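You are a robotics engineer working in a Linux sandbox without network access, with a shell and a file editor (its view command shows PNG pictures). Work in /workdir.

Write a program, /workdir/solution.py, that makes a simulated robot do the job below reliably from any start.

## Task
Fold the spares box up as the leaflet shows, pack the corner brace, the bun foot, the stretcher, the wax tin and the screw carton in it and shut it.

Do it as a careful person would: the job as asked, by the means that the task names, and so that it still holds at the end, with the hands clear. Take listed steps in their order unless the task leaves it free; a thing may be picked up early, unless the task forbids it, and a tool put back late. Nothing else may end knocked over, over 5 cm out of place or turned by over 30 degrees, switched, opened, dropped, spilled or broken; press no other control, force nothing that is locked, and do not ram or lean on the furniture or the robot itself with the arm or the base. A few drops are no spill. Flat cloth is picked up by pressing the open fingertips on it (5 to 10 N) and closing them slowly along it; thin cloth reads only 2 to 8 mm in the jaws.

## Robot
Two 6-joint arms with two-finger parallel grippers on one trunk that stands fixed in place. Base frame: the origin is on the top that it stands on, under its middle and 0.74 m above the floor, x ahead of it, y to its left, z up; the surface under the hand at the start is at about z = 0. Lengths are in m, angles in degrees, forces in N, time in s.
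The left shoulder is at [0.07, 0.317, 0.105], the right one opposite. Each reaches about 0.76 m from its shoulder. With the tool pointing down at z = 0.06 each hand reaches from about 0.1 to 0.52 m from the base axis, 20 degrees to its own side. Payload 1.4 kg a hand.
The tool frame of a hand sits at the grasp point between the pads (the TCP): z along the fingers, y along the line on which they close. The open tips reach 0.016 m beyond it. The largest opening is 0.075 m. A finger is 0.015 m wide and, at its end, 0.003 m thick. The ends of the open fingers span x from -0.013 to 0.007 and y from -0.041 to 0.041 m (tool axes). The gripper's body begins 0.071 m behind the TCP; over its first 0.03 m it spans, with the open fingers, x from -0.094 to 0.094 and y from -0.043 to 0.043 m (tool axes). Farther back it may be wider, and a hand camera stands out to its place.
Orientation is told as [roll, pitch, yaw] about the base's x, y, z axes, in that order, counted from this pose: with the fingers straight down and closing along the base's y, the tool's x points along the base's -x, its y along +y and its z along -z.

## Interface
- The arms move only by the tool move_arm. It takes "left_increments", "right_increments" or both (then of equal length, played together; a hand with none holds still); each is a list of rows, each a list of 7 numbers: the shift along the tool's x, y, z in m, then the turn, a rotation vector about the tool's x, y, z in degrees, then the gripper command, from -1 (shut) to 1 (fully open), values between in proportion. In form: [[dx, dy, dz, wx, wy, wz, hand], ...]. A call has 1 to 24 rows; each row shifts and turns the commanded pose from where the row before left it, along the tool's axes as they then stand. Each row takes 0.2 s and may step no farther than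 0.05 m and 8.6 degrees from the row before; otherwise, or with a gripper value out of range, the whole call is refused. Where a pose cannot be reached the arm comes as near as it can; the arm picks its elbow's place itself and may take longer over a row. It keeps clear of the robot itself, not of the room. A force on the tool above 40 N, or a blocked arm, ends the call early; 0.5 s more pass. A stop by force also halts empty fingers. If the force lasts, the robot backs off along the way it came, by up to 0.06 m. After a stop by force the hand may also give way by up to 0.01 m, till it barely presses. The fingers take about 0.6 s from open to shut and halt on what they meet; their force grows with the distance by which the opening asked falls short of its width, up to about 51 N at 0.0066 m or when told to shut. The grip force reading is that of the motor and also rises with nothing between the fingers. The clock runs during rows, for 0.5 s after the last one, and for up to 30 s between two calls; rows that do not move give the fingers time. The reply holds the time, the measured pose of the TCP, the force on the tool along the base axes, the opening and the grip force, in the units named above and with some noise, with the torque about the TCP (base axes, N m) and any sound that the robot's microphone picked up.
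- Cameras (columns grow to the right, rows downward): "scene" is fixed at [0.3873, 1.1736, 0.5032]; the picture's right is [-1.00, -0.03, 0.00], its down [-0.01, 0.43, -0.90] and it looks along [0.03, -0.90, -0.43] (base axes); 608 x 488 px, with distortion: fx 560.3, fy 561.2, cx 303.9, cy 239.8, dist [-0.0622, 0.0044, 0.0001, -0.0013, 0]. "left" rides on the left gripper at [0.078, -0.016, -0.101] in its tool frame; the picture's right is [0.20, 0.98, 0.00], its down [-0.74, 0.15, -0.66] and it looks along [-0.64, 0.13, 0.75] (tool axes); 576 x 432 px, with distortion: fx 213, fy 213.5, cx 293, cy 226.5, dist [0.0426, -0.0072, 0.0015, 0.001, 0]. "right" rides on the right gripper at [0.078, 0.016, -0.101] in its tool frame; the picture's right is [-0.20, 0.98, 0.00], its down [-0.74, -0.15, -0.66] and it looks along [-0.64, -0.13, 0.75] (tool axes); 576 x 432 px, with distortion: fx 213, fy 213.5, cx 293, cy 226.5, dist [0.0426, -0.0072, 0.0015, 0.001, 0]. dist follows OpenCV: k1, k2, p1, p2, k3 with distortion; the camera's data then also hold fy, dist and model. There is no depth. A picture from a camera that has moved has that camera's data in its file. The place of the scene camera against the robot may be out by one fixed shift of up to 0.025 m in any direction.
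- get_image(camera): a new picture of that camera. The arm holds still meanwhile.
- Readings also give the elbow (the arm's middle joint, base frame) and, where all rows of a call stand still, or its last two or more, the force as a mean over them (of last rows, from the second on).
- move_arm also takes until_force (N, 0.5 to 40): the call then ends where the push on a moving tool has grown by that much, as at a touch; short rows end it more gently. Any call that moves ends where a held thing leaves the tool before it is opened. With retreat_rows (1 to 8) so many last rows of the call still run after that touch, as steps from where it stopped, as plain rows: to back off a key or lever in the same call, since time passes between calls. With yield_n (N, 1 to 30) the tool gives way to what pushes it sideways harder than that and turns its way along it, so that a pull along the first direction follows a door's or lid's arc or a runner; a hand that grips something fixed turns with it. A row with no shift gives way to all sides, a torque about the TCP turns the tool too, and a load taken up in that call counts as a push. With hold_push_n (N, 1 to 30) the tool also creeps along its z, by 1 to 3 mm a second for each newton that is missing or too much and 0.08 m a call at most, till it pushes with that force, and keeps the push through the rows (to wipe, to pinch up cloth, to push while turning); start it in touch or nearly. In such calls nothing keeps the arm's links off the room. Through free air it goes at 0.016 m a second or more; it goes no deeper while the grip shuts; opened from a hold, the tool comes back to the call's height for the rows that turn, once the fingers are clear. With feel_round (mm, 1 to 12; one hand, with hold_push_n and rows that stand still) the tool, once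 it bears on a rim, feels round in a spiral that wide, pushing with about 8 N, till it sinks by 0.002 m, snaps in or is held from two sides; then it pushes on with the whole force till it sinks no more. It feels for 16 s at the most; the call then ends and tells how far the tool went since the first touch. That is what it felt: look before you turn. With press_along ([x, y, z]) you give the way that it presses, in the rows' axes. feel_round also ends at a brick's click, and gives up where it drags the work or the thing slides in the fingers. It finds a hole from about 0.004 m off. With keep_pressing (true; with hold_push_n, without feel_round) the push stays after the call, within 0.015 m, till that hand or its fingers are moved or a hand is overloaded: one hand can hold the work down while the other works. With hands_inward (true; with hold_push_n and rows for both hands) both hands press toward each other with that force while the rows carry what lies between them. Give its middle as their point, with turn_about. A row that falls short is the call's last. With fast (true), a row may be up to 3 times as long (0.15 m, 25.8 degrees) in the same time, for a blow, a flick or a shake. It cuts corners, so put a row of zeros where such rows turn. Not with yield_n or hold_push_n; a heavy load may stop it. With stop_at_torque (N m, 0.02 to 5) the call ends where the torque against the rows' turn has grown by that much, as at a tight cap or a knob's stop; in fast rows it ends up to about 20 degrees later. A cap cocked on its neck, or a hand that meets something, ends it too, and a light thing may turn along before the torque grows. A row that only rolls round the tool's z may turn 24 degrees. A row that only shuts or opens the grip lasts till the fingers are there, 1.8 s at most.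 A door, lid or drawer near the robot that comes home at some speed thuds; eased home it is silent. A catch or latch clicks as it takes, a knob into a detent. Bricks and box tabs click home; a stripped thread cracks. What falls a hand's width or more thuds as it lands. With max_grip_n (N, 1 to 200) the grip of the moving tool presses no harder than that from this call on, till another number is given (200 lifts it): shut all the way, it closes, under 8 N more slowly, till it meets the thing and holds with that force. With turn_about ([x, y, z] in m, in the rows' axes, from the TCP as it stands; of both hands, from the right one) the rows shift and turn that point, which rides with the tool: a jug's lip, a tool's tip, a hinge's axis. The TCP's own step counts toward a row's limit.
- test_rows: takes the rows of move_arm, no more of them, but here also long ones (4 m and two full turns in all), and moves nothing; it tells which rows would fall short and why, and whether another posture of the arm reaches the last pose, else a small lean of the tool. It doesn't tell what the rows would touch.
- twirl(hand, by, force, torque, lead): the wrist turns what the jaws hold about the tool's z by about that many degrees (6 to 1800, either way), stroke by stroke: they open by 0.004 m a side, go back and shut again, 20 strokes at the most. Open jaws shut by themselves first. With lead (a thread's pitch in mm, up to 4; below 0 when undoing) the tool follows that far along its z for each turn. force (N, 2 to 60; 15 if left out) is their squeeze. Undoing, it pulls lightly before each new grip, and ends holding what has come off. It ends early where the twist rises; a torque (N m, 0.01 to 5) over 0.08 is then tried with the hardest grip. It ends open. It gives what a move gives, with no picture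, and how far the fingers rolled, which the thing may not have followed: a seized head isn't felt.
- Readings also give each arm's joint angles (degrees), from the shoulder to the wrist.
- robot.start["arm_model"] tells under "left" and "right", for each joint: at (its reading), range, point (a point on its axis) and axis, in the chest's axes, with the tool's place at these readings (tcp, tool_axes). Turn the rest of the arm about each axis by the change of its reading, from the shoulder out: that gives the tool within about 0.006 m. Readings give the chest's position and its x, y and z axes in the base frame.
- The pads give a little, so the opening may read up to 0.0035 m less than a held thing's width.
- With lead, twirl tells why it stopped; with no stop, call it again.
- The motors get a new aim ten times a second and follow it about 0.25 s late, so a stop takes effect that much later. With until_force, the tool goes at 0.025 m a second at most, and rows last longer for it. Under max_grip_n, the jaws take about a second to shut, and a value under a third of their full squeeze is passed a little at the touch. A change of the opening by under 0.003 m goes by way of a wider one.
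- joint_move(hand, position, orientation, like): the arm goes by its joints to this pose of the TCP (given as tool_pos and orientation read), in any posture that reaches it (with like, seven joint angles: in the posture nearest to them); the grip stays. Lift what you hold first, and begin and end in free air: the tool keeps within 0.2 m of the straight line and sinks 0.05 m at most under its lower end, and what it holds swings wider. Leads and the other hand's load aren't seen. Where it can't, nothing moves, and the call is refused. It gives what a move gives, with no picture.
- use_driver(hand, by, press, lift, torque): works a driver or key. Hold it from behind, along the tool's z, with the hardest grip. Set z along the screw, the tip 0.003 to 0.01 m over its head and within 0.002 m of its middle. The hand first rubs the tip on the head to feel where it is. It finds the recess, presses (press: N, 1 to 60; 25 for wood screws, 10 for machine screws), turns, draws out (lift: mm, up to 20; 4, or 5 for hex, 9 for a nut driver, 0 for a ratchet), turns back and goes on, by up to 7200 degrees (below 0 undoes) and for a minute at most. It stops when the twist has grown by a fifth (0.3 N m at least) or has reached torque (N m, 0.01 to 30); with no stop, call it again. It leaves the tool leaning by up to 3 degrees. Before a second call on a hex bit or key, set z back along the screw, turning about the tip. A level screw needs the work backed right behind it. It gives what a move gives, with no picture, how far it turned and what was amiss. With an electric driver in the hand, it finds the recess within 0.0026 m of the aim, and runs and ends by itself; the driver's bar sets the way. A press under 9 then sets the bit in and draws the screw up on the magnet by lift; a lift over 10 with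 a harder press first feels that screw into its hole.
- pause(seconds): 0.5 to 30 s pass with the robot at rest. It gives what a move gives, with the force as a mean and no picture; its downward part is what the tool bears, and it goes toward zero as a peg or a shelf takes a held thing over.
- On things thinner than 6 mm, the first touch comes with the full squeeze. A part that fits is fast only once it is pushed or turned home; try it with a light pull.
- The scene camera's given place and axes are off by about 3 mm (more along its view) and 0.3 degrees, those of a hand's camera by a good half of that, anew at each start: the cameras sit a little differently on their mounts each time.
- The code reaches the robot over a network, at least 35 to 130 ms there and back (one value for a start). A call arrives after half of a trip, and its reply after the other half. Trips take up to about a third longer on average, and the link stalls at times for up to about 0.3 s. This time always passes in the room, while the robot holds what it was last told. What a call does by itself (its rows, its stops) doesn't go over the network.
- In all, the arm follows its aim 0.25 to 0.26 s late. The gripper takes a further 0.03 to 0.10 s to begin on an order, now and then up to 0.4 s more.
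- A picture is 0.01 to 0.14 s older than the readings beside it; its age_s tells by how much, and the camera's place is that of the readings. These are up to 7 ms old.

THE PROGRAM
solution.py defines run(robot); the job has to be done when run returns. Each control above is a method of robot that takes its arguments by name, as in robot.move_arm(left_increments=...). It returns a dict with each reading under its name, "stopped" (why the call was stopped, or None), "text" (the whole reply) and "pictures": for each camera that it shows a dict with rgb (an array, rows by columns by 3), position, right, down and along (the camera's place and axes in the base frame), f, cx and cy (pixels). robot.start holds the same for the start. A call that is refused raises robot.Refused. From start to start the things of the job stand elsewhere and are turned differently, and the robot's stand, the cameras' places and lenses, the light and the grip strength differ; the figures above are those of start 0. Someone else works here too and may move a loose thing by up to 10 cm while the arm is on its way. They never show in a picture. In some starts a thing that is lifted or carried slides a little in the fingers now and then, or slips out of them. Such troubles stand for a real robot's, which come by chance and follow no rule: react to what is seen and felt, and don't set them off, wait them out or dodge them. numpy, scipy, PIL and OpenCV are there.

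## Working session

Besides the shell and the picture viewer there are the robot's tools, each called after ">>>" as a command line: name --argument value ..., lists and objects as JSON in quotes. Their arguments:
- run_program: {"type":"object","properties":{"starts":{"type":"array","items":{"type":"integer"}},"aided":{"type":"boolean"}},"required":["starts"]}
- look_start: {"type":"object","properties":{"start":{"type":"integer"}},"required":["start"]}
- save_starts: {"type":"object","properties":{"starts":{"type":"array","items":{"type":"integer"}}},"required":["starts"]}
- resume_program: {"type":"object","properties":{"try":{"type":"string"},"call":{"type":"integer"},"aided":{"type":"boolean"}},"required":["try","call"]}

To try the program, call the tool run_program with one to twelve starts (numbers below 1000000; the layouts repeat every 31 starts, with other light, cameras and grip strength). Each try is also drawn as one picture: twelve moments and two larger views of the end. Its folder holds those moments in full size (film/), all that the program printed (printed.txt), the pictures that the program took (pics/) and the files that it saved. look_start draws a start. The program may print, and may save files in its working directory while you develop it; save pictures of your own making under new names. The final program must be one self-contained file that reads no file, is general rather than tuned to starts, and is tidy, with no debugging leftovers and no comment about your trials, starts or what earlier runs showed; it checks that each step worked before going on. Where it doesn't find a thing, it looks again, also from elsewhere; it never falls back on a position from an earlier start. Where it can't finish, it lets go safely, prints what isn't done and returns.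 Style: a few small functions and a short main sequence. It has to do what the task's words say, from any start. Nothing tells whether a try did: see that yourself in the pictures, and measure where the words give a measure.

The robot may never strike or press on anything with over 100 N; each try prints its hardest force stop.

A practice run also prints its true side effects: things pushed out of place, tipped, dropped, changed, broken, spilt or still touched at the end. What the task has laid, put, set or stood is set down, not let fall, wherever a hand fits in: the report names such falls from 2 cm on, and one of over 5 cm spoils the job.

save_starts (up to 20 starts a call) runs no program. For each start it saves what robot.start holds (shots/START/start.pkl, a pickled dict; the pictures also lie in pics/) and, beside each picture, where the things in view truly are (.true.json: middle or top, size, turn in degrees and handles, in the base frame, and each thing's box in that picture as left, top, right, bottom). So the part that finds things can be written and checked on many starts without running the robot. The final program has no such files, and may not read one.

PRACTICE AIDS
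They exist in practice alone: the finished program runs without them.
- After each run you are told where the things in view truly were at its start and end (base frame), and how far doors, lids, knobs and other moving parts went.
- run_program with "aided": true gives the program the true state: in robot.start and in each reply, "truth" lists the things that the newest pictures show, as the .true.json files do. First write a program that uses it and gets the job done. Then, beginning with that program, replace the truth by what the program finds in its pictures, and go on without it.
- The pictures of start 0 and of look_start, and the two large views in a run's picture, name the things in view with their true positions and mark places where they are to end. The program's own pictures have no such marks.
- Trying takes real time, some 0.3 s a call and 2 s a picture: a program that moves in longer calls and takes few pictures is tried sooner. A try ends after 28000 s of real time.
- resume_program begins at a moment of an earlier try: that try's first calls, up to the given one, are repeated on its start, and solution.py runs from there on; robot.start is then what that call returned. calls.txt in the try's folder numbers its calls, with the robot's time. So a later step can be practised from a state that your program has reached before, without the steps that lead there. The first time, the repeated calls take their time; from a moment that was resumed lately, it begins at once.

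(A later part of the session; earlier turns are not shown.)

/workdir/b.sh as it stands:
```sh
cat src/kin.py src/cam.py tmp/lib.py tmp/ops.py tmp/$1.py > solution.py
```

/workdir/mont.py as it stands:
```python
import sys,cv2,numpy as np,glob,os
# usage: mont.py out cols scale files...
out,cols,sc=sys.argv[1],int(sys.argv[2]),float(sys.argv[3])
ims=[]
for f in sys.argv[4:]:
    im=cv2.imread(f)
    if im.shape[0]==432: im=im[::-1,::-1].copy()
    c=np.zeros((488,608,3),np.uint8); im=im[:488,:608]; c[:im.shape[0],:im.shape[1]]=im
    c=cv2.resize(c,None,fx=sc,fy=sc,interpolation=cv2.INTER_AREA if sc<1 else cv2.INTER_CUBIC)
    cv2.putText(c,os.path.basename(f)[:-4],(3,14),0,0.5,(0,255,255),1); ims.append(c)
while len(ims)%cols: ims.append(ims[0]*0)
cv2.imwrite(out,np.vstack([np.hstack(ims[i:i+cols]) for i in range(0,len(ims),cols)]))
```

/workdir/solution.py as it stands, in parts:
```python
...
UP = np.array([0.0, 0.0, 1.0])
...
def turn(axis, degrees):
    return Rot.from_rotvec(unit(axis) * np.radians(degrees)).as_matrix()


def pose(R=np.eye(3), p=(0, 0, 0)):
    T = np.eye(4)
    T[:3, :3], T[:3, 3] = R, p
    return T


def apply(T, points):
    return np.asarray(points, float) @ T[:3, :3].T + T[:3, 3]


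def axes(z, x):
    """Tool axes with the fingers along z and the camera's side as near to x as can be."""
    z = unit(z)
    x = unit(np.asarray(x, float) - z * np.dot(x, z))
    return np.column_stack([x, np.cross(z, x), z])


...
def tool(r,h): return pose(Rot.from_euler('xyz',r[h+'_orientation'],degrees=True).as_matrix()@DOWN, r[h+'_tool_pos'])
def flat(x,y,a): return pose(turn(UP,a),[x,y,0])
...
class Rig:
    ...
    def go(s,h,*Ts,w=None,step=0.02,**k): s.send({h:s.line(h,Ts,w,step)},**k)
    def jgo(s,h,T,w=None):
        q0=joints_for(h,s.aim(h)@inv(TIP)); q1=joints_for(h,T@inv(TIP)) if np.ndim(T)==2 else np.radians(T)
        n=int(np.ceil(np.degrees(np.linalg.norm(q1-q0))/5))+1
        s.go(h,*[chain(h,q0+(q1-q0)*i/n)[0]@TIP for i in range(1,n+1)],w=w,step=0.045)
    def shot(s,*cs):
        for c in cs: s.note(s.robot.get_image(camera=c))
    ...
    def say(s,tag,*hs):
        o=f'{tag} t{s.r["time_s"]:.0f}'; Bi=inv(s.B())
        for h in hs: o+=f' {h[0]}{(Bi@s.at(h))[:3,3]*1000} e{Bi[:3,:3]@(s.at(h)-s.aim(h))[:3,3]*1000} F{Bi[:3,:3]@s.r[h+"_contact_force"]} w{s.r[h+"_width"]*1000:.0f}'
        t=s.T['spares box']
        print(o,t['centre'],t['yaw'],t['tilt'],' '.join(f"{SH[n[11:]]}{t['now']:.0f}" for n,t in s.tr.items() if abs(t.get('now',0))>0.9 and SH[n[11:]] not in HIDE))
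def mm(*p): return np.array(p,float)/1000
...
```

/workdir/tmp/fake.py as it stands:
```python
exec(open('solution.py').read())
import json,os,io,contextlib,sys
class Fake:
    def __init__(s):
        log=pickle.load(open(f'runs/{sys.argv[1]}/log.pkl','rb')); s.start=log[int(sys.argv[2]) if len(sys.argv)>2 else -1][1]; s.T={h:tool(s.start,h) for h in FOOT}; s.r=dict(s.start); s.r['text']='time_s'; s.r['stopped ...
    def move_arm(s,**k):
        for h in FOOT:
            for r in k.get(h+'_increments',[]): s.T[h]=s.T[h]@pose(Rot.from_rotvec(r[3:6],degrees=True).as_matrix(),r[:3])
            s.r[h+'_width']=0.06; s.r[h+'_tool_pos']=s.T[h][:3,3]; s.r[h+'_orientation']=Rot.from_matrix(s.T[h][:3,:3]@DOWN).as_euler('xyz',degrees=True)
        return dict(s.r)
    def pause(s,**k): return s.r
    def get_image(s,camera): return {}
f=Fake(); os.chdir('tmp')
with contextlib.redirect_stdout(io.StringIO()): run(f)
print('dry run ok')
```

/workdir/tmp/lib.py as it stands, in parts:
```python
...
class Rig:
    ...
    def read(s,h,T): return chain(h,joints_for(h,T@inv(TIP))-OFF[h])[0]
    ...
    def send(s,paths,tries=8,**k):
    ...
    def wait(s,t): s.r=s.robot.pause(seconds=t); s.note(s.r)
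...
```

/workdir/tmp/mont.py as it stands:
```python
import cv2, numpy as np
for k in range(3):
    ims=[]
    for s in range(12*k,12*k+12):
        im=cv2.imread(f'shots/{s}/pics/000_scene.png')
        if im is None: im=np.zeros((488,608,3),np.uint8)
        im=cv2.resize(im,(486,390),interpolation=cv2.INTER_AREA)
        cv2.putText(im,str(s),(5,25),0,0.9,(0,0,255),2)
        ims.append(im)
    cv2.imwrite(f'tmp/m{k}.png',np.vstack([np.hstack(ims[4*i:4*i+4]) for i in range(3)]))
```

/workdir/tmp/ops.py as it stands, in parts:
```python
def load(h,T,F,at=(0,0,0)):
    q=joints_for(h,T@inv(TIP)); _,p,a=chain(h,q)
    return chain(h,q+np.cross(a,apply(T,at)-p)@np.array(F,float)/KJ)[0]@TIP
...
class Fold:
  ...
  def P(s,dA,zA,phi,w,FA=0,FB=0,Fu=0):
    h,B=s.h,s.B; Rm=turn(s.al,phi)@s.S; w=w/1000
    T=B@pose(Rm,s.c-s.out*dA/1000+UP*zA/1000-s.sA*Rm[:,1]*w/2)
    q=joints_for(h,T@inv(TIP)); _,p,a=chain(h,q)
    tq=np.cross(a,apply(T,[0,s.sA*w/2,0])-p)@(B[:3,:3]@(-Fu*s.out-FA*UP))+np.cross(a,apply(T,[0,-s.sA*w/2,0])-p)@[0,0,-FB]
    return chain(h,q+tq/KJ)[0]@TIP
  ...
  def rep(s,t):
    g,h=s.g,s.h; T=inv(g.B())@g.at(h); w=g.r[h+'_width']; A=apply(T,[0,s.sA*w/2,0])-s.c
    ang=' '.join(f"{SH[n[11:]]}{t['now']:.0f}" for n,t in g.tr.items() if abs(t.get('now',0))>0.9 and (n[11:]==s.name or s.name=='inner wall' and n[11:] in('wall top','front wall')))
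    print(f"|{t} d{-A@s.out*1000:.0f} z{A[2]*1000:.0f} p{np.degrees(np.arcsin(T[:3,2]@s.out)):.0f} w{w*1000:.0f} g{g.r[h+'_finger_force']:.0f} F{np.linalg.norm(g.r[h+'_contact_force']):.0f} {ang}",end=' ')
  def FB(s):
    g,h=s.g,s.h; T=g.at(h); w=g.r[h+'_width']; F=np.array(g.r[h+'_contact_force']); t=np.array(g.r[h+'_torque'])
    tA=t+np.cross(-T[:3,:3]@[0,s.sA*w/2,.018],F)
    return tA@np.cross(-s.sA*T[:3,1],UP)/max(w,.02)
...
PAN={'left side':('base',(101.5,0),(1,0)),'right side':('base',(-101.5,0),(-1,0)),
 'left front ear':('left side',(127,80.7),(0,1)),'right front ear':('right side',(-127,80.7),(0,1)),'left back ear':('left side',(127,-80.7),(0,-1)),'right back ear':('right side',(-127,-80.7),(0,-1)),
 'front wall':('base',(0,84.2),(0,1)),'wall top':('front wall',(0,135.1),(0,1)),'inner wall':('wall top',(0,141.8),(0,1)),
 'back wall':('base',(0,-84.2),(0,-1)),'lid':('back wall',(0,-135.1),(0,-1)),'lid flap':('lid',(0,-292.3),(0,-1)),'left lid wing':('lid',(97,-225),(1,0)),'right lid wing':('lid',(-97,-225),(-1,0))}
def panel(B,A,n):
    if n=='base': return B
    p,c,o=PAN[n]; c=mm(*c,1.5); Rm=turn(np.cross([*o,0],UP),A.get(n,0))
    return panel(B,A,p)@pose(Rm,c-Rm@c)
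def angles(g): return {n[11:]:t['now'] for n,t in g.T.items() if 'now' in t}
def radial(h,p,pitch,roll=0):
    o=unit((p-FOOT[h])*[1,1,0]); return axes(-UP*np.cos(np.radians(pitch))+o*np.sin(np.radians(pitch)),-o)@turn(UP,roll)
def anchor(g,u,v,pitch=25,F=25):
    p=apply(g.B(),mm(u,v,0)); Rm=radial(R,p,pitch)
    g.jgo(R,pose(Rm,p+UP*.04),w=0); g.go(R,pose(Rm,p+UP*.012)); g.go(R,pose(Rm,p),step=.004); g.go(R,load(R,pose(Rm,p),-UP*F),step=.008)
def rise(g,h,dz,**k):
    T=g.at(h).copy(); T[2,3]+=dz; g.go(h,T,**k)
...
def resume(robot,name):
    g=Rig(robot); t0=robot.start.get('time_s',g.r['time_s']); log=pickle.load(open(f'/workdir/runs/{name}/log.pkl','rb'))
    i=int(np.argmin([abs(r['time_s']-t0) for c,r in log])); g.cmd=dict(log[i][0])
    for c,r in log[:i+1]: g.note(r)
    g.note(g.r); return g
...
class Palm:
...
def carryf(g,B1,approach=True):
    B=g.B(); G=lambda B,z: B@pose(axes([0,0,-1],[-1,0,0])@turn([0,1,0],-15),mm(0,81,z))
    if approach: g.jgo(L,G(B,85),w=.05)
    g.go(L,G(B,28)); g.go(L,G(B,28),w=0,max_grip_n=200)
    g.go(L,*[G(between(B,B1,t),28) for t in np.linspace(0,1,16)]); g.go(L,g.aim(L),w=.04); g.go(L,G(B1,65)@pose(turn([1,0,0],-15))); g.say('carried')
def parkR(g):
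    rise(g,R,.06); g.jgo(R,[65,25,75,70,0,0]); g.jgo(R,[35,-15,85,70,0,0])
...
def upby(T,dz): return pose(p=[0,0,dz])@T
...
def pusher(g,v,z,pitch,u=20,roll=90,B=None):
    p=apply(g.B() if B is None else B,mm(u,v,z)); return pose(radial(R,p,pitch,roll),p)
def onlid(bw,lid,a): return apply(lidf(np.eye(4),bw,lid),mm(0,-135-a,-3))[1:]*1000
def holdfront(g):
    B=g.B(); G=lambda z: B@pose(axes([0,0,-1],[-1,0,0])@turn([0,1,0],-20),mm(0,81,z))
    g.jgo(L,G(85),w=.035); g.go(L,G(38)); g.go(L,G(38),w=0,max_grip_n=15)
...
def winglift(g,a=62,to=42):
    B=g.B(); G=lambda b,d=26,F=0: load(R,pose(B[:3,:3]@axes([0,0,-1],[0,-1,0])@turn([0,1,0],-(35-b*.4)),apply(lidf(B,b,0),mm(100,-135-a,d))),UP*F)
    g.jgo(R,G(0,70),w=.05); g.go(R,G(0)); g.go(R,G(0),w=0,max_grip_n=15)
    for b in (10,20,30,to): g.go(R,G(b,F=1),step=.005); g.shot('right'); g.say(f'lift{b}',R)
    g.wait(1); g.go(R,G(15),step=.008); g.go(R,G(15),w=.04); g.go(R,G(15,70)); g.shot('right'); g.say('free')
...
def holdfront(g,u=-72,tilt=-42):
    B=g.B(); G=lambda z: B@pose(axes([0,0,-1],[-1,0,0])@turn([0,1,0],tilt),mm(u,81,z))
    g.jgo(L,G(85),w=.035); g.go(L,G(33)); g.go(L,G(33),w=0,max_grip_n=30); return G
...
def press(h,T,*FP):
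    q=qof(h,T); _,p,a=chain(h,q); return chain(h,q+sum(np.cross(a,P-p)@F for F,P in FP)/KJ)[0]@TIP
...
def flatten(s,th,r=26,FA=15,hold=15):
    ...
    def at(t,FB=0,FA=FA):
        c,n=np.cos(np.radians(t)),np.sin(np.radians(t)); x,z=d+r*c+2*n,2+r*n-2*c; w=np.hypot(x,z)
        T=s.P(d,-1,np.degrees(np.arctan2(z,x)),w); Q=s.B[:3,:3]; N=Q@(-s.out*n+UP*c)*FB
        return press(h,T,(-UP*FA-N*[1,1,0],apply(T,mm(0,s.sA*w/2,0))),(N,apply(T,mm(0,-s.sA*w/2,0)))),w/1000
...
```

```bash
cd /workdir; sed -n '/^def run/,$p' runs/024_start0/solution.py; cat > tmp/exp11.py <<'E'
HIDE={'WT','IW','FW','RFE','LFE','RS','LS'}
def run(robot):
    g=resume(robot,'039_start0'); g.cmd[L]=tool(g.r,L); T=g.at(L); T[:3,3]+=[.015,.01,.01]; g.go(L,T); rise(g,L,.07)
    carryf(g,g.B()@flat(.01,.02,0)); g.shot('scene')
    for n,sg,ti,th in (('left lid wing',1,0,160),('lid flap',1,-10,180),('right lid wing',-1,0,160)):
        f=Fold(g,L,n,sg,ti); g.jgo(L,f.P(50,70,20,70),w=.07); flatten(f,th); g.go(L,f.P(50,70,20,70)); g.shot('left')
    carryf(g,flat(.335,.27,320)@flat(0,.04,0)); g.shot('scene')
    g.jgo(R,[45,-5,85,70,0,0]); anchor(g,30,-245,25,22)
    ear(g,'left back ear',-1,74,165,r=46); g.shot('left'); rise(g,L,.03); ear(g,'right back ear',1,74,165,r=46); g.shot('left','scene')
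E
cat >> tmp/ops.py <<'E'
def ear(g,n,flip=1,start=0,to=135,tilt=0,r=34,z=32,pre=0):
    B=g.B(); A=angles(g); p,c,o=PAN[n]; su,sv=np.sign(c)
    def G(th,side=89,up=0):
        T=panel(B,{p:side,n:th},n)
        return pose(T[:3,:3]@axes([-su,0,0],[0,-sv*flip,0])@turn([0,1,0],tilt),apply(T,mm(su*(100+z),sv*(80.7+r),1.5))+UP*up)
    g.jgo(L,G(start,89,.055),w=.03); g.go(L,G(start)); g.go(L,G(start),w=0,max_grip_n=200)
    g.go(L,*[G(t) for t in np.linspace(start,to,20)],*[G(to)]*12); g.say(n,L)
    g.go(L,*[G(t) for t in np.linspace(to,92,8)]); g.go(L,G(92),w=.03); g.go(L,G(92,89,.05)); g.say('free')
E
sh b.sh exp11; python3 tmp/fake.py 039_start0
```

```text
def run(robot):
    g=Rig(robot); g.shot('left','scene'); g.cmd[R]=pickle.load(open('/workdir/runs/021_start0/log.pkl','rb'))[-1][0][R]
    ear(g,'left front ear',-1,22,r=42,pre=15); g.shot('right'); rise(g,R,.04)
    Fold(g,L,'right side',-1).carry(g.B()@flat(-.01,.06,0)); anchor(g,0,-265,30)
    ear(g,'right back ear',1,25); g.shot('scene'); rise(g,R,.04)
    Fold(g,L,'right side',-1).carry(g.B()@flat(0,-.05,0))
    f=Fold(g,L,'inner wall',-1); g.jgo(L,f.G(0,70)); g.shot('left'); f.erect(roll=32,last=5); g.shot('scene','left','right')
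    anchor(g,0,-200,30); front_up(g); g.shot('scene','left'); front_in(g); g.shot('scene','left')
dry run ok
```

>>> resume_program --try "040_start0" --call 307 --aided true

```text
start 0: the program ran to its end; ended at 806 s after 76 calls; force stops 1, the hardest at 43 N; side effects: spares lid is still touched; picture: runs/069_start0/film.png
truly, at the start (base frame, m): spares box middle [0.322, 0.347, 0.002], turned 147.0 degrees; corner brace middle [0.435, 0.632, 0.016], turned -178.0 degrees; spares box inside top [0.321, 0.346, 0.003], turned 147.0 degrees; bun foot middle [0.523, 0.565, 0.014], turned -6.0 degrees; stretcher middle [0.657, 0.497, 0.011], turned -155.0 degrees; wax tin middle [0.284, -0.018, 0.011], turned -149.0 degrees; screw carton middle [0.14, -0.204, 0.013], turned -78.0 degrees; spares box right front ear middle [0.275, 0.509, 0.002], turned to -0.0 degrees (shut 90.0, open 0.0); spares box right side middle [0.215, 0.417, 0.002], turned to 0.0 degrees (shut 90.0, open 0.0); spares box right back ear middle [0.156, 0.325, 0.002], turned to 0.0 degrees (shut 90.0, open 0.0); tape measure middle [0.198, -0.071, 0.019], turned -49.0 degrees; spares box front wall middle [0.382, 0.439, 0.002], turned to -0.0 degrees (shut 90.0, open 0.0); spares box wall top middle [0.397, 0.463, 0.002], turned to -0.0 degrees (shut 90.0, open 0.0); spares box inner wall middle [0.413, 0.487, 0.002], turned to -0.0 degrees (shut 90.0, open 0.0); spares box back wall middle [0.262, 0.255, 0.002], turned to -0.0 degrees (shut 90.0, open 0.0); spares box right lid wing middle [0.105, 0.229, 0.002], turned to 0.0 degrees (shut 90.0, open 0.0)
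truly, at the end (base frame, m): spares box middle [0.358, 0.302, 0.002], turned 140.0 degrees; corner brace middle [0.435, 0.632, 0.016], turned -178.0 degrees; spares box inside top [0.357, 0.301, 0.003], turned 140.0 degrees; bun foot middle [0.523, 0.565, 0.014], turned -6.0 degrees; stretcher middle [0.657, 0.497, 0.011], turned -155.0 degrees; wax tin middle [0.288, -0.029, 0.011], turned -141.0 degrees; spares box lid flap middle [0.173, 0.079, 0.022], turned to 97.9 degrees (shut 90.0, open 0.0); spares box lid middle [0.221, 0.137, 0.001], turned to 0.0 degrees (shut 90.0, open 0.0); spares box right back ear middle [0.251, 0.288, 0.028], turned to 91.9 degrees (shut 90.0, open 0.0); spares box left lid wing middle [0.301, 0.067, 0.019], turned to 61.2 degrees (shut 90.0, open 0.0); spares box right side middle [0.28, 0.368, 0.027], turned to 88.6 degrees (shut 90.0, open 0.0); spares box back wall middle [0.288, 0.218, 0.002], turned to -0.1 degrees (shut 90.0, open 0.0); spares box right lid wing middle [0.142, 0.199, 0.021], turned to 81.8 degrees (shut 90.0, open 0.0); spares box left back ear middle [0.364, 0.194, 0.028], turned to 92.2 degrees (shut 90.0, open 0.0); tape measure middle [0.198, -0.071, 0.019], turned -49.0 degrees; spares box right front ear middle [0.354, 0.411, 0.028], turned to 89.7 degrees (shut 90.0, open 0.0)
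truly, parts that move: spares box right front ear turns from 90 (shut) to 0 (open) degrees: -0 at the start, -3.4 to 135 on the way, 89.7 at the end; spares box right side turns from 90 (shut) to 0 (open) degrees: 0 at the start, 0 to 136.2 on the way, 88.6 at the end; spares box right back ear turns from 90 (shut) to 0 (open) degrees: 0 at the start, -3.4 to 164.3 on the way, 91.9 at the end; spares box front wall turns from 90 (shut) to 0 (open) degrees: -0 at the start, -0.3 to 92.1 on the way, 89.6 at the end; spares box wall top turns from 90 (shut) to 0 (open) degrees: -0 at the start, -1.7 to 89.3 on the way, 77.8 at the end; spares box inner wall turns from 90 (shut) to 0 (open) degrees: -0 at the start, -0 to 130.7 on the way, 101.2 at the end; spares box back wall turns from 90 (shut) to 0 (open) degrees: -0 at the start, -2.8 to 2.2 on the way, -0.1 at the end; spares box right lid wing turns from 90 (shut) to 0 (open) degrees: 0 at the start, 0 to 142.5 on the way, 81.8 at the end
carried t676 [0.434, 0.387, 0.002] 140.0 0 RBE74 LBE74
! ['stopped in row 11 (left hand): the force on the tool passed its limit at 43']
|flat160 d58 z2 p30 w53 g0 F4 LW63 |free d55 z-1 p16 w69 g0 F19 LW62 
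|flat180 d48 z-5 p9 w23 g0 F35 FL171 |free d47 z-1 p17 w70 g0 F21 FL98 
|flat160 d44 z-2 p29 w26 g0 F33 RW142 |free d43 z-1 p19 w69 g0 F20 RW82 
carried t758 [0.358, 0.302, 0.002] 140.0 0 RBE74 LBE74
left back ear t780 l[ 87.2 -28.9  27.4] e[-2.2  8.1 -4.8] F[1.  1.5 1.6] w2 [0.359, 0.302, 0.005] 140.0 2 LBE162 FL98 LW61 BW2
free t786 [0.359, 0.302, 0.002] 140.0 0 FL98 LBE92 LW61 RW82 RBE74
right back ear t800 l[-90.1 -40.5  31.2] e[-0.7 -4.9 -1. ] F[ 1.7 -1.1  0. ] w2 [0.358, 0.302, 0.006] 140.0 2 RBE164 FL98 LW61 BW2 RW82
free t806 [0.358, 0.302, 0.002] 140.0 0 FL98 RBE92 LW61 RW82 LBE92
```

```bash
cd /workdir; tail -3 runs/069_start0/calls.txt; cat >> tmp/ops.py <<'E'
def flatten(s,th,r=27,FA=13,hold=15):
    g,h=s.g,s.h; s.B=g.B(); d=s.L+5
    def at(t,FB=0,FA=FA):
        c,n=np.cos(np.radians(t)),np.sin(np.radians(t)); phi=min(max(3,(t-85)*.8),np.degrees(np.arctan2(2+r*n-2*c,d+r*c+2*n))); f=np.radians(phi)
        w=min(75,(d+s.L*c)*np.cos(f)+s.L*n*np.sin(f)+2 if t<90+phi else (d*n+2-2*c)/np.sin(np.radians(t)-f))
        T=s.P(d,-1,phi,w); Q=s.B[:3,:3]; N=Q@(-s.out*n+UP*c)*FB
        return press(h,T,(-UP*FA-N*[1,1,0],apply(T,mm(0,s.sA*w/2,0))),(N,apply(T,mm(0,-s.sA*w/2,0)))),w/1000
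    g.go(h,upby(at(50,0,0)[0],.05),w=.075); g.go(h,upby(at(50,0,0)[0],.01)); g.go(h,at(50,0,3)[0],step=.004); g.go(h,at(50)[0]); s.rep('on')
    p=[at(t,np.interp(t,[80,100,170],[0,8,17])) for t in np.linspace(50,th,20)]
    g.send({h:p+p[-1:]*hold},max_grip_n=200); s.rep(f'flat{th}'); g.send({h:[at(t) for t in np.linspace(th,50,14)]}); s.rep('free'); print()
    g.go(h,upby(at(50,0,0)[0],.01),upby(at(50,0,0)[0],.08))
E
cat > tmp/exp11.py <<'E'
HIDE={'WT','IW','FW','RFE','LFE','RS','LS'}
def run(robot):
    g=resume(robot,'069_start0'); g.go(R,g.at(R)); parkR(g)
    f=Fold(g,L,'left lid wing',1,0); rise(g,L,.03); g.jgo(L,f.P(50,90,3,70),w=.07); flatten(f,164); g.shot('left'); rise(g,L,.04)
    p=apply(g.B(),mm(0,0,120)); g.jgo(L,pose(radial(L,p,15),p))
    B=flat(.335,.27,320); G=holdfront(g); g.go(L,B@inv(g.B())@G(33)); g.shot('scene')
    g.jgo(R,[45,-5,85,70,0,0]); winglift(g,62,70); g.shot('scene')
E
sh b.sh exp11; python3 tmp/fake.py 069_start0
```

```text
381 805.5 s move_arm
382 805.6 s get_image
383 805.6 s get_imageTraceback (most recent call last):
  File "/workdir/tmp/fake.py", line 14, in <module>
    with contextlib.redirect_stdout(io.StringIO()): run(f)
                                                    ~~~^^^
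  File "<string>", line 462, in run
  File "<string>", line 360, in winglift
  File "<string>", line 358, in <lambda>
  File "<string>", line 185, in load
  File "<string>", line 69, in chain
TypeError: 'NoneType' object is not subscriptable
```

```bash
cd /workdir; cat > tmp/exp11.py <<'E'
HIDE={'WT','IW','FW','RFE','LFE','RS','LS'}
def run(robot):
    g=resume(robot,'069_start0'); g.go(R,g.at(R)); parkR(g)
    f=Fold(g,L,'left lid wing',1,0); rise(g,L,.03); g.jgo(L,f.P(50,90,3,70),w=.07); flatten(f,164); g.shot('left'); rise(g,L,.04)
    p=apply(g.B(),mm(0,0,120)); g.jgo(L,pose(radial(L,p,15),p))
    B=flat(.335,.27,320); G=holdfront(g); G0=B@inv(g.B())@G(33); g.go(L,G0,max_grip_n=200); g.shot('scene')
    c=mm(0,86,0); tilt=lambda a: B@pose(turn([1,0,0],-a),c-turn([1,0,0],-a)@c)@inv(B)@G0
    g.jgo(R,[45,-5,85,70,0,0]); g.jgo(R,pusher(g,-335,70,55,0,B=B),w=0)
    g.go(L,tilt(6),tilt(12),tilt(18),step=.002); g.shot('scene'); g.say('tilted',L)
    g.go(R,pusher(g,-300,52,68,0,B=B),pusher(g,-250,55,72,0,B=B),step=.01); g.shot('right'); g.say('under',R)
    g.go(R,pusher(g,*onlid(30,0,115),72,0,B=B),step=.006); g.go(L,tilt(9),G0,step=.002); g.shot('left'); g.say('level',L,R)
    g.go(R,*[pusher(g,*onlid(bw,lid,a),pi,0,B=B) for bw,lid,a,pi in ((50,0,115,70),(70,0,115,70),(85,0,115,65),(90,10,120,60),(90,30,130,60))],step=.006); g.shot('left'); g.say('up',R)
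    for lid in (40,46,52): g.go(R,pusher(g,*onlid(90,lid,130),58,0,B=B),step=.006); g.shot('left'); g.say(f'{lid}',R,L)
    g.shot('scene')
E
sh b.sh exp11; python3 tmp/fake.py 069_start0
```

```text
dry run ok
```

>>> resume_program --try "069_start0" --call 381 --aided true

```text
start 0: the program ran to its end; ended at 884 s after 43 calls; force stops 1, the hardest at 43 N; side effects: spares front is still touched; spares inner is still touched; spares lid is still touched; spares flap is still touched; picture: runs/070_start0/film.png
truly, at the start (base frame, m): spares box middle [0.322, 0.347, 0.002], turned 147.0 degrees; corner brace middle [0.435, 0.632, 0.016], turned -178.0 degrees; spares box inside top [0.321, 0.346, 0.003], turned 147.0 degrees; bun foot middle [0.523, 0.565, 0.014], turned -6.0 degrees; stretcher middle [0.657, 0.497, 0.011], turned -155.0 degrees; wax tin middle [0.284, -0.018, 0.011], turned -149.0 degrees; screw carton middle [0.14, -0.204, 0.013], turned -78.0 degrees; spares box right front ear middle [0.275, 0.509, 0.002], turned to -0.0 degrees (shut 90.0, open 0.0); spares box right side middle [0.215, 0.417, 0.002], turned to 0.0 degrees (shut 90.0, open 0.0); spares box right back ear middle [0.156, 0.325, 0.002], turned to 0.0 degrees (shut 90.0, open 0.0); tape measure middle [0.198, -0.071, 0.019], turned -49.0 degrees; spares box front wall middle [0.382, 0.439, 0.002], turned to -0.0 degrees (shut 90.0, open 0.0); spares box wall top middle [0.397, 0.463, 0.002], turned to -0.0 degrees (shut 90.0, open 0.0); spares box inner wall middle [0.413, 0.487, 0.002], turned to -0.0 degrees (shut 90.0, open 0.0); spares box back wall middle [0.262, 0.255, 0.002], turned to -0.0 degrees (shut 90.0, open 0.0); spares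 box right lid wing middle [0.105, 0.229, 0.002], turned to 0.0 degrees (shut 90.0, open 0.0)
truly, at the end (base frame, m): spares box middle [0.342, 0.278, 0.002], turned 142.0 degrees; corner brace middle [0.435, 0.632, 0.016], turned -178.0 degrees; spares box inside top [0.341, 0.277, 0.003], turned 142.0 degrees; bun foot middle [0.523, 0.565, 0.014], turned -6.0 degrees; stretcher middle [0.657, 0.497, 0.011], turned -155.0 degrees; spares box right front ear middle [0.335, 0.387, 0.028], turned to 90.0 degrees (shut 90.0, open 0.0); spares box lid middle [0.323, 0.254, 0.112], turned to 41.3 degrees (shut 90.0, open 0.0); spares box lid flap middle [0.363, 0.305, 0.153], turned to 103.4 degrees (shut 90.0, open 0.0); spares box right side middle [0.262, 0.342, 0.027], turned to 88.6 degrees (shut 90.0, open 0.0); spares box wall top middle [0.392, 0.341, 0.054], turned to 75.2 degrees (shut 90.0, open 0.0); spares box inner wall middle [0.39, 0.339, 0.029], turned to 105.0 degrees (shut 90.0, open 0.0); spares box front wall middle [0.394, 0.344, 0.027], turned to 90.5 degrees (shut 90.0, open 0.0); spares box right lid wing middle [0.255, 0.329, 0.101], turned to 82.2 degrees (shut 90.0, open 0.0); spares box left lid wing middle [0.418, 0.191, 0.108], turned to 30.0 degrees (shut 90.0, open 0.0); spares box back wall middle [0.29, 0.213, 0.027], turned to 90.6 degrees (shut 90.0, open 0.0); spares box left back ear middle [0.35, 0.17, 0.028], turned to 92.1 degrees (shut 90.0, open 0.0)
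truly, parts that move: spares box right front ear turns from 90 (shut) to 0 (open) degrees: -0 at the start, -0 to 90 on the way, 90 at the end; spares box right side turns from 90 (shut) to 0 (open) degrees: 0 at the start, 0 to 88.9 on the way, 88.6 at the end; spares box right back ear turns from 90 (shut) to 0 (open) degrees: 0 at the start, 0 to 164.3 on the way, 91.9 at the end; spares box front wall turns from 90 (shut) to 0 (open) degrees: -0 at the start, -0 to 90.5 on the way, 90.5 at the end; spares box wall top turns from 90 (shut) to 0 (open) degrees: -0 at the start, -0 to 82.9 on the way, 75.2 at the end; spares box inner wall turns from 90 (shut) to 0 (open) degrees: -0 at the start, -0 to 105 on the way, 105 at the end; spares box back wall turns from 90 (shut) to 0 (open) degrees: -0 at the start, -0.1 to 90.6 on the way, 90.6 at the end; spares box right lid wing turns from 90 (shut) to 0 (open) degrees: 0 at the start, 0 to 142.5 on the way, 82.2 at the end
|on d33 z-1 p5 w75 g0 F19 LW8 |flat164 d40 z-7 p26 w24 g0 F30 LW30 |free d32 z-1 p5 w74 g0 F18 LW8 
tilted t864 l[-76.9  89.5  34.8] e[-6.  -0.2  3.6] F[-0.9 -2.3  1. ] w9 [0.338, 0.275, 0.024] 139.0 15 FL98 RBE92 LW30 RW82
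under t867 r[   5.8 -260.7   52.1] e[ 0.5 -3.6 -2.9] F[ 0.6 -3.7  1.1] w0 [0.339, 0.276, 0.024] 139.0 15 FL98 LW30 RW82 RBE92
level t870 l[-75.3  83.8  35.8] e[-4.7  1.6  2.8] F[-0.5  3.4  0.1] w9 r[   2.8 -237.7   73.4] e[ 3.2 -3.4 -7.1] F[ 0.7 -1.2 -1.6] w0 [0.338, 0.273, 0.003] 140.0 1 FL98 LID13 LW30 RW82 RBE92
up t880 r[ -3.9 -36.6 160.7] e[-4.1 -7.  -6.4] F[ 1.1 -4.3 -0.2] w0 [0.339, 0.275, 0.003] 140.0 1 LID22 FL98 RW82 LW30 BW91 LBE92
40 t881 r[ -4.3 -17.2 153.5] e[-4.5 -6.7 -1.3] F[-0.1 -1.9  1.1] w0 l[-75.2  83.1  35.4] e[-5.1  3.   2.4] F[0.1 1.9 1.5] w9 [0.339, 0.275, 0.003] 140.0 1 LID32 FL98 RW82 LW30 BW91 LBE92
46 t883 r[ -4.6  -9.8 149. ] e[-4.2 -5.3  3.1] F[ 0.1 -0.3  0.2] w0 l[-73.4  84.5  35.3] e[-5.6  6.2  2.3] F[0.4 1.7 1.3] w9 [0.342, 0.278, 0.002] 142.0 0 LID36 FL102 RW82 LW30 BW91 LBE92
52 t884 r[ -3.4  -0.3 141.5] e[-3.3 -5.1  5.6] F[-0.9 -5.   1.6] w0 l[-73.5  84.6  35.3] e[-5.7  6.3  2.3] F[0.6 1.6 0.8] w9 [0.342, 0.278, 0.002] 142.0 0 LID41 FL103 RW82 LW30 BW91 LBE92
```

```bash
cd /workdir; d=$(ls -d runs/* | tail -1); python3 mont.py tmp/a.png 3 0.9 $(ls $d/pics/*scene.png | tail -2) $(ls $d/pics/*left.png | tail -1)
```

```text
(no output)
```

View /workdir/tmp/a.png

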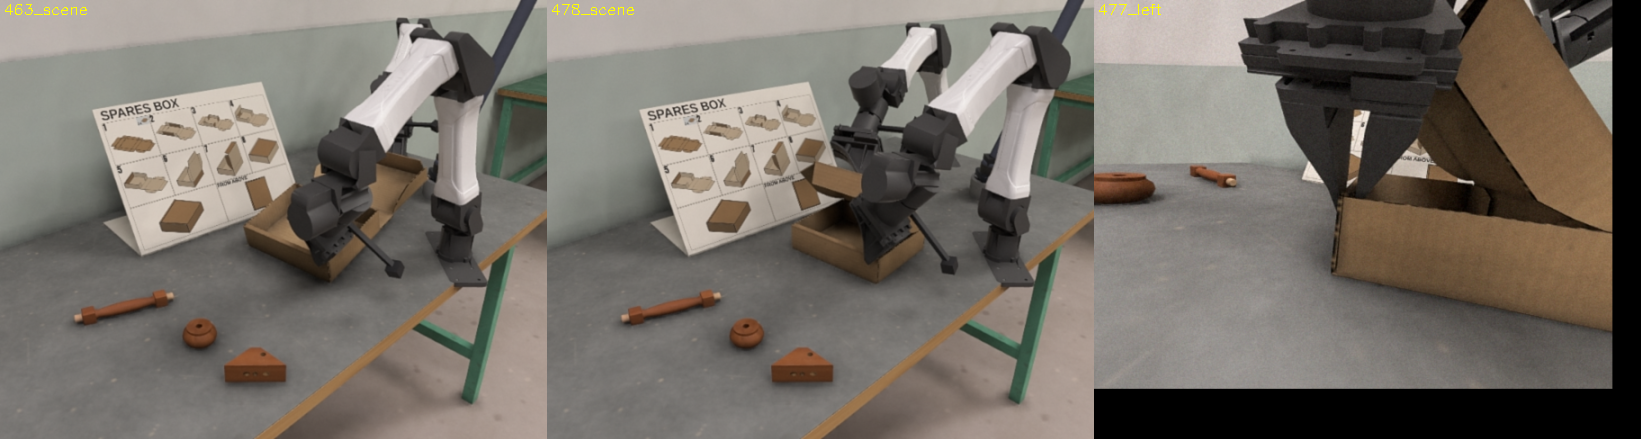

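```bash
cd /workdir; cat >> tmp/ops.py <<'E'
def flatten(s,th,d=37,top=33,FA=13,hold=15):
    g,h=s.g,s.h; s.B=g.B()
    def at(t,FB=0,FA=FA):
        c,n=np.cos(np.radians(t)),np.sin(np.radians(t)); phi=np.clip((t-85)*.7,3,top); f=np.radians(phi)
        w=min(75,(d+s.L*c)*np.cos(f)+s.L*n*np.sin(f)+2 if t<90+phi else (d*n+2-2*c)/np.sin(np.radians(t)-f))
        T=s.P(d,-1,phi,w); Q=s.B[:3,:3]; N=Q@(-s.out*n+UP*c)*FB
        return press(h,T,(-UP*FA-N*[1,1,0],apply(T,mm(0,s.sA*w/2,0))),(N,apply(T,mm(0,-s.sA*w/2,0)))),w/1000
    g.go(h,upby(at(30,0,0)[0],.06),w=.075); g.go(h,upby(at(30,0,0)[0],.01)); g.go(h,at(30,0,3)[0],step=.004); g.go(h,at(30)[0]); s.rep('on')
    p=[at(t,np.interp(t,[80,100,170],[0,8,17])) for t in np.linspace(50,th,20)]
    g.send({h:p+p[-1:]*hold},max_grip_n=200); s.rep(f'flat{th}'); g.send({h:[at(t) for t in np.linspace(th,50,14)]}); s.rep('free'); print()
    g.go(h,upby(at(50,0,0)[0],.01),upby(at(50,0,0)[0],.08))
E
python3 - <<'E'
s=open('tmp/exp11.py').read()
s=s.replace("f.P(50,90,3,70),w=.07); flatten(f,164)","f.P(37,90,3,70),w=.07); flatten(f,165)").replace("(40,46,52)","(42,)").replace(" g.say('tilted',L)","").replace("; g.say('under',R)","").replace("; g.say('level',L,R)","")
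s+='''    G1=g.at(L); sh=lambda *d: pose(p=B[:3,:3]@mm(*d))@G1; P=lambda lid,a=135,pi=58: pusher(g,*onlid(90,lid,a),pi,-10,B=B)
    g.send({L:[(G1,.012),(G1,.012),(sh(-8,0,3),.012),(sh(-14,0,10),.012),(sh(-17,0,14),.012)],R:[(P(l),0) for l in (44,47,50,53,56)]}); g.shot('left'); g.say('half',R,L)
    g.send({L:[(sh(-25,0,28),.012),(sh(-60,15,35),.012),(sh(-90,35,40),.012)],R:[(P(l),0) for l in (58,62,68)]}); g.shot('left'); g.say('off',R)
    B=g.B()
    for lid in (76,84,92): g.go(R,P(lid,125,62),step=.005); g.shot('left'); g.say(f'{lid}',R)
    g.go(R,load(R,P(92,125,62),-UP*12),step=.005); g.wait(4); g.shot('left','scene'); g.say('press',R)
    g.go(R,P(92,125,62),upby(P(92,125,62),.05),step=.005); g.go(R,upby(P(92,60,62),.14)); g.wait(3); g.shot('left','scene'); g.say('free')
'''
open('tmp/exp11.py','w').write(s)
E
sh b.sh exp11; python3 tmp/fake.py 069_start0
```

```text
dry run ok
```

>>> resume_program --try "069_start0" --call 381 --aided true

```text
start 0: the program crashed; ended at 882 s after 42 calls; force stops 1, the hardest at 43 N; side effects: spares lid is still touched; picture: runs/071_start0/film.png
truly, at the start (base frame, m): spares box middle [0.322, 0.347, 0.002], turned 147.0 degrees; corner brace middle [0.435, 0.632, 0.016], turned -178.0 degrees; spares box inside top [0.321, 0.346, 0.003], turned 147.0 degrees; bun foot middle [0.523, 0.565, 0.014], turned -6.0 degrees; stretcher middle [0.657, 0.497, 0.011], turned -155.0 degrees; wax tin middle [0.284, -0.018, 0.011], turned -149.0 degrees; screw carton middle [0.14, -0.204, 0.013], turned -78.0 degrees; spares box right front ear middle [0.275, 0.509, 0.002], turned to -0.0 degrees (shut 90.0, open 0.0); spares box right side middle [0.215, 0.417, 0.002], turned to 0.0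 degrees (shut 90.0, open 0.0); spares box right back ear middle [0.156, 0.325, 0.002], turned to 0.0 degrees (shut 90.0, open 0.0); tape measure middle [0.198, -0.071, 0.019], turned -49.0 degrees; spares box front wall middle [0.382, 0.439, 0.002], turned to -0.0 degrees (shut 90.0, open 0.0); spares box wall top middle [0.397, 0.463, 0.002], turned to -0.0 degrees (shut 90.0, open 0.0); spares box inner wall middle [0.413, 0.487, 0.002], turned to -0.0 degrees (shut 90.0, open 0.0); spares box back wall middle [0.262, 0.255, 0.002], turned to -0.0 degrees (shut 90.0, open 0.0); spares box right lid wing middle [0.105, 0.229, 0.002], turned to 0.0 degrees (shut 90.0, open 0.0)
truly, at the end (base frame, m): spares box middle [0.375, 0.37, 0.002], turned 162.0 degrees; corner brace middle [0.435, 0.632, 0.016], turned -178.0 degrees; spares box inside top [0.375, 0.369, 0.003], turned 162.0 degrees; bun foot middle [0.523, 0.565, 0.014], turned -6.0 degrees; stretcher middle [0.657, 0.497, 0.011], turned -155.0 degrees; wax tin middle [0.288, -0.029, 0.011], turned -141.0 degrees; screw carton middle [0.14, -0.204, 0.013], turned -78.0 degrees; spares box lid middle [0.355, 0.305, 0.129], turned to 19.4 degrees (shut 90.0, open 0.0); spares box lid flap middle [0.367, 0.342, 0.198], turned to 95.0 degrees (shut 90.0, open 0.0); spares box back wall middle [0.349, 0.288, 0.027], turned to 84.9 degrees (shut 90.0, open 0.0); spares box right lid wing middle [0.265, 0.353, 0.127], turned to 81.8 degrees (shut 90.0, open 0.0); spares box right front ear middle [0.33, 0.469, 0.028], turned to 89.6 degrees (shut 90.0, open 0.0); spares box left lid wing middle [0.456, 0.293, 0.127], turned to 81.3 degrees (shut 90.0, open 0.0); spares box right back ear middle [0.281, 0.316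, 0.028], turned to 91.9 degrees (shut 90.0, open 0.0); spares box right side middle [0.278, 0.401, 0.027], turned to 88.6 degrees (shut 90.0, open 0.0); spares box left back ear middle [0.422, 0.272, 0.028], turned to 92.0 degrees (shut 90.0, open 0.0)
truly, parts that move: spares box right front ear turns from 90 (shut) to 0 (open) degrees: -0 at the start, -0 to 90 on the way, 89.6 at the end; spares box right side turns from 90 (shut) to 0 (open) degrees: 0 at the start, 0 to 88.7 on the way, 88.6 at the end; spares box right back ear turns from 90 (shut) to 0 (open) degrees: 0 at the start, 0 to 91.9 on the way, 91.9 at the end; spares box front wall turns from 90 (shut) to 0 (open) degrees: -0 at the start, -0 to 90.5 on the way, 89.7 at the end; spares box wall top turns from 90 (shut) to 0 (open) degrees: -0 at the start, -0 to 77.8 on the way, 73.6 at the end; spares box inner wall turns from 90 (shut) to 0 (open) degrees: -0 at the start, -0 to 105.5 on the way, 105.3 at the end; spares box back wall turns from 90 (shut) to 0 (open) degrees: -0 at the start, -1.7 to 90.6 on the way, 84.9 at the end; spares box right lid wing turns from 90 (shut) to 0 (open) degrees: 0 at the start, 0 to 82.1 on the way, 81.8 at the end
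|on d43 z-1 p1 w75 g0 F21 LW61 ! ['stopped in row 23 (left hand): the force on the tool passed its limit at 43']
|flat165 d12 z5 p35 w22 g4 F2 LW111 |free d7 z-1 p2 w68 g0 F20 LW82 
up t878 r[ -4.5 -40.  162.3] e[-3.7 -6.2 -4.9] F[ 0.2 -1.   0.3] w0 [0.342, 0.278, 0.003] 141.0 1 LID20 FL98 LW81 RW82 BW91 LBE92
42 t879 r[ -4.3 -17.  150.7] e[-3.9 -5.8 -1.3] F[ 0.  -3.1  1.1] w0 l[-84.3  83.   43.6] e[-14.    9.3  10.6] F[-0.6  0.7  1.2] w9 [0.342, 0.278, 0.003] 141.0 1 LID32 FL98 LW81 RW82 BW91 LBE92
half t881 r[ -9.2 -37.  147.3] e[-1.6  0.8 15.7] F[-0.9 -4.8  0. ] w0 l[-82.6  65.7  62.7] e[-12.6   7.9   5.1] F[ 0.9  0.  -0.3] w12 [0.363, 0.329, 0.002] 161.0 0 LID23 FL100 RW82 LW81 BW90
off t882 r[ -4.5 -64.8 120.8] e[-1.3  1.6 13.7] F[-0.4  0.9  0. ] w0 [0.375, 0.369, 0.002] 163.0 0 LID20 FL95 BW86 RW82 LW81 RBE92 LBE92
Traceback (most recent call last):
  File "solution.py", line 485, in run
    for lid in (76,84,92): g.go(R,P(lid,125,62),step=.005); g.shot('left'); g.say(f'{lid}',R)
                           ~~~~^^^^^^^^^^^^^^^^^^^^^^^^^^^
  File "solution.py", line 163, in go
    def go(s,h,*Ts,w=None,step=0.02,**k): s.send({h:s.line(h,Ts,w,step)},**k)
                                          ~~~~~~^^^^^^^^^^^^^^^^^^^^^^^^^^^^^
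  File "solution.py", line 142, in send
    if room(h,T@inv(TIP))<-1: raise Exception(f'reach {h} {T[:3,3]*1000} {joints_for(h,T@inv(TIP))}')
                              ^^^^^^^^^^^^^^^^^^^^^^^^^^^^^^^^^^^^^^^^^^^^^^^^^^^^^^^^^^^^^^^^^^^^^^^
Exception: reach right [370.4 382.5  91.8] None
```

```bash
cd /workdir; d=$(ls -d runs/* | tail -1); python3 mont.py tmp/a.png 3 0.9 $(ls $d/pics/*scene.png | tail -2) $(ls $d/pics/*left.png | tail -1)
```

```text
(no output)
```

View /workdir/tmp/a.png

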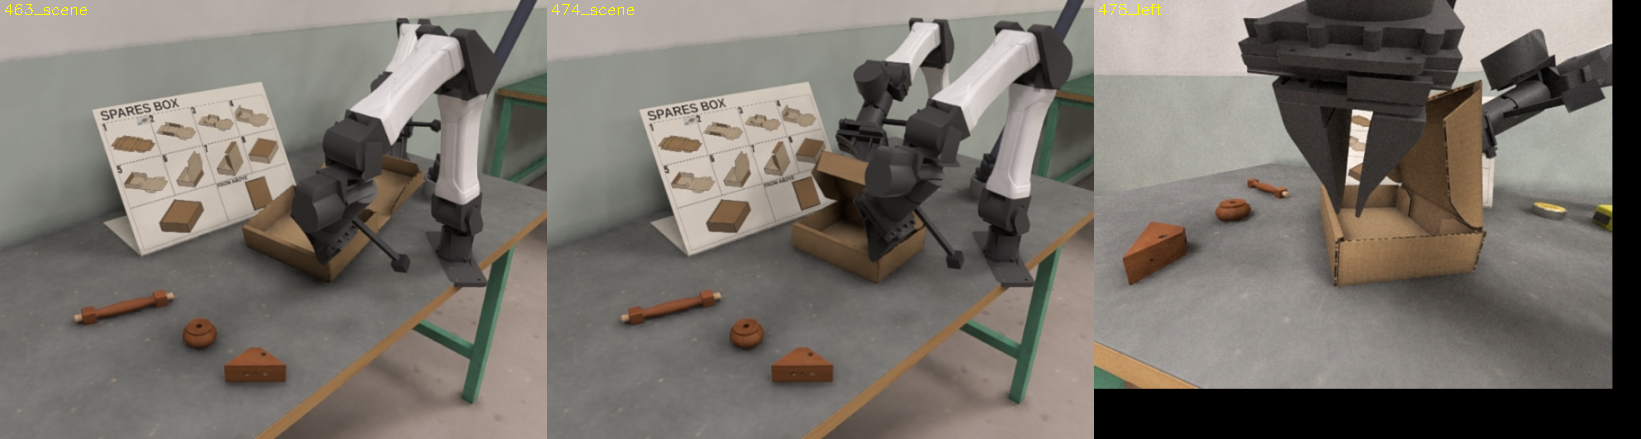

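```bash
cd /workdir; awk '$2>838 && $2<856' runs/071_start0/calls.txt; cat > tmp/exp11.py <<'E'
HIDE={'WT','IW','FW','RFE','LFE','RS','LS','LBE','RBE'}
def run(robot):
    g=resume(robot,'071_start0'); B0=g.B()
    G=lambda B,z,u=-72: B@pose(axes([0,0,-1],[-1,0,0])@turn([0,1,0],-58),mm(u,81,z))
    g.jgo(L,G(B0,85),w=.035); g.go(L,G(B0,43)); g.go(L,G(B0,43),w=0,max_grip_n=200)
    B=flat(.335,.27,320); g.go(L,G(B,43)); g.go(L,g.at(L),w=.02); g.shot('scene'); B=g.B(); G0=G(B,43); g.go(L,G0); g.go(L,G0,w=0)
    c=mm(0,86,0); tilt=lambda a: B@pose(turn([1,0,0],-a),c-turn([1,0,0],-a)@c)@inv(B)@G0
    g.jgo(R,[45,-5,85,70,0,0]); g.jgo(R,pusher(g,-335,70,55,0,B=B),w=0)
    g.go(L,tilt(6),tilt(12),tilt(19),step=.002); g.shot('scene'); g.say('tilted',L)
    g.go(R,pusher(g,-300,52,68,0,B=B),pusher(g,-230,50,72,0,B=B),step=.01)
    g.go(R,pusher(g,*onlid(30,0,90),72,0,B=B),step=.006); g.go(L,tilt(9),G0,step=.002); g.shot('left'); g.say('level',L)
    g.go(R,*[pusher(g,*onlid(bw,lid,a),pi,u,B=B) for bw,lid,a,pi,u in ((50,0,100,70,-10),(70,0,110,70,-25),(85,0,115,65,-40),(90,10,120,62,-50),(90,30,135,62,-50))],step=.006); g.shot('left'); g.say('up',R,L)
    P=lambda lid,a=135,pi=62: pusher(g,*onlid(90,lid,a),pi,-50,B=B)
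    for lid in (45,55,66): g.go(R,P(lid),step=.006); g.shot('left'); g.say(f'{lid}',R,L)
    G1=g.at(L); g.go(L,G1,w=.013); g.go(L,G1@pose(p=[0,0,-.06])); g.shot('left'); g.say('off',R)
    for lid in (76,84,92): g.go(R,P(lid,125),step=.005); g.shot('left'); g.say(f'{lid}',R)
    g.go(R,load(R,P(92,125),-UP*12),step=.005); g.wait(4); g.shot('left','scene'); g.say('press',R)
    g.go(R,P(92,125),upby(P(92,110),.04),step=.005); g.go(R,upby(P(92,30),.14)); g.wait(3); g.shot('left','scene'); g.say('free')
E
sh b.sh exp11; python3 tmp/fake.py 070_start0
```

```text
398 842.3 s move_arm
399 847.1 s move_arm
400 848.3 s move_arm
401 850.0 s move_arm
402 851.2 s move_arm
403 851.2 s get_image
404 852.6 s move_arm
dry run ok
```

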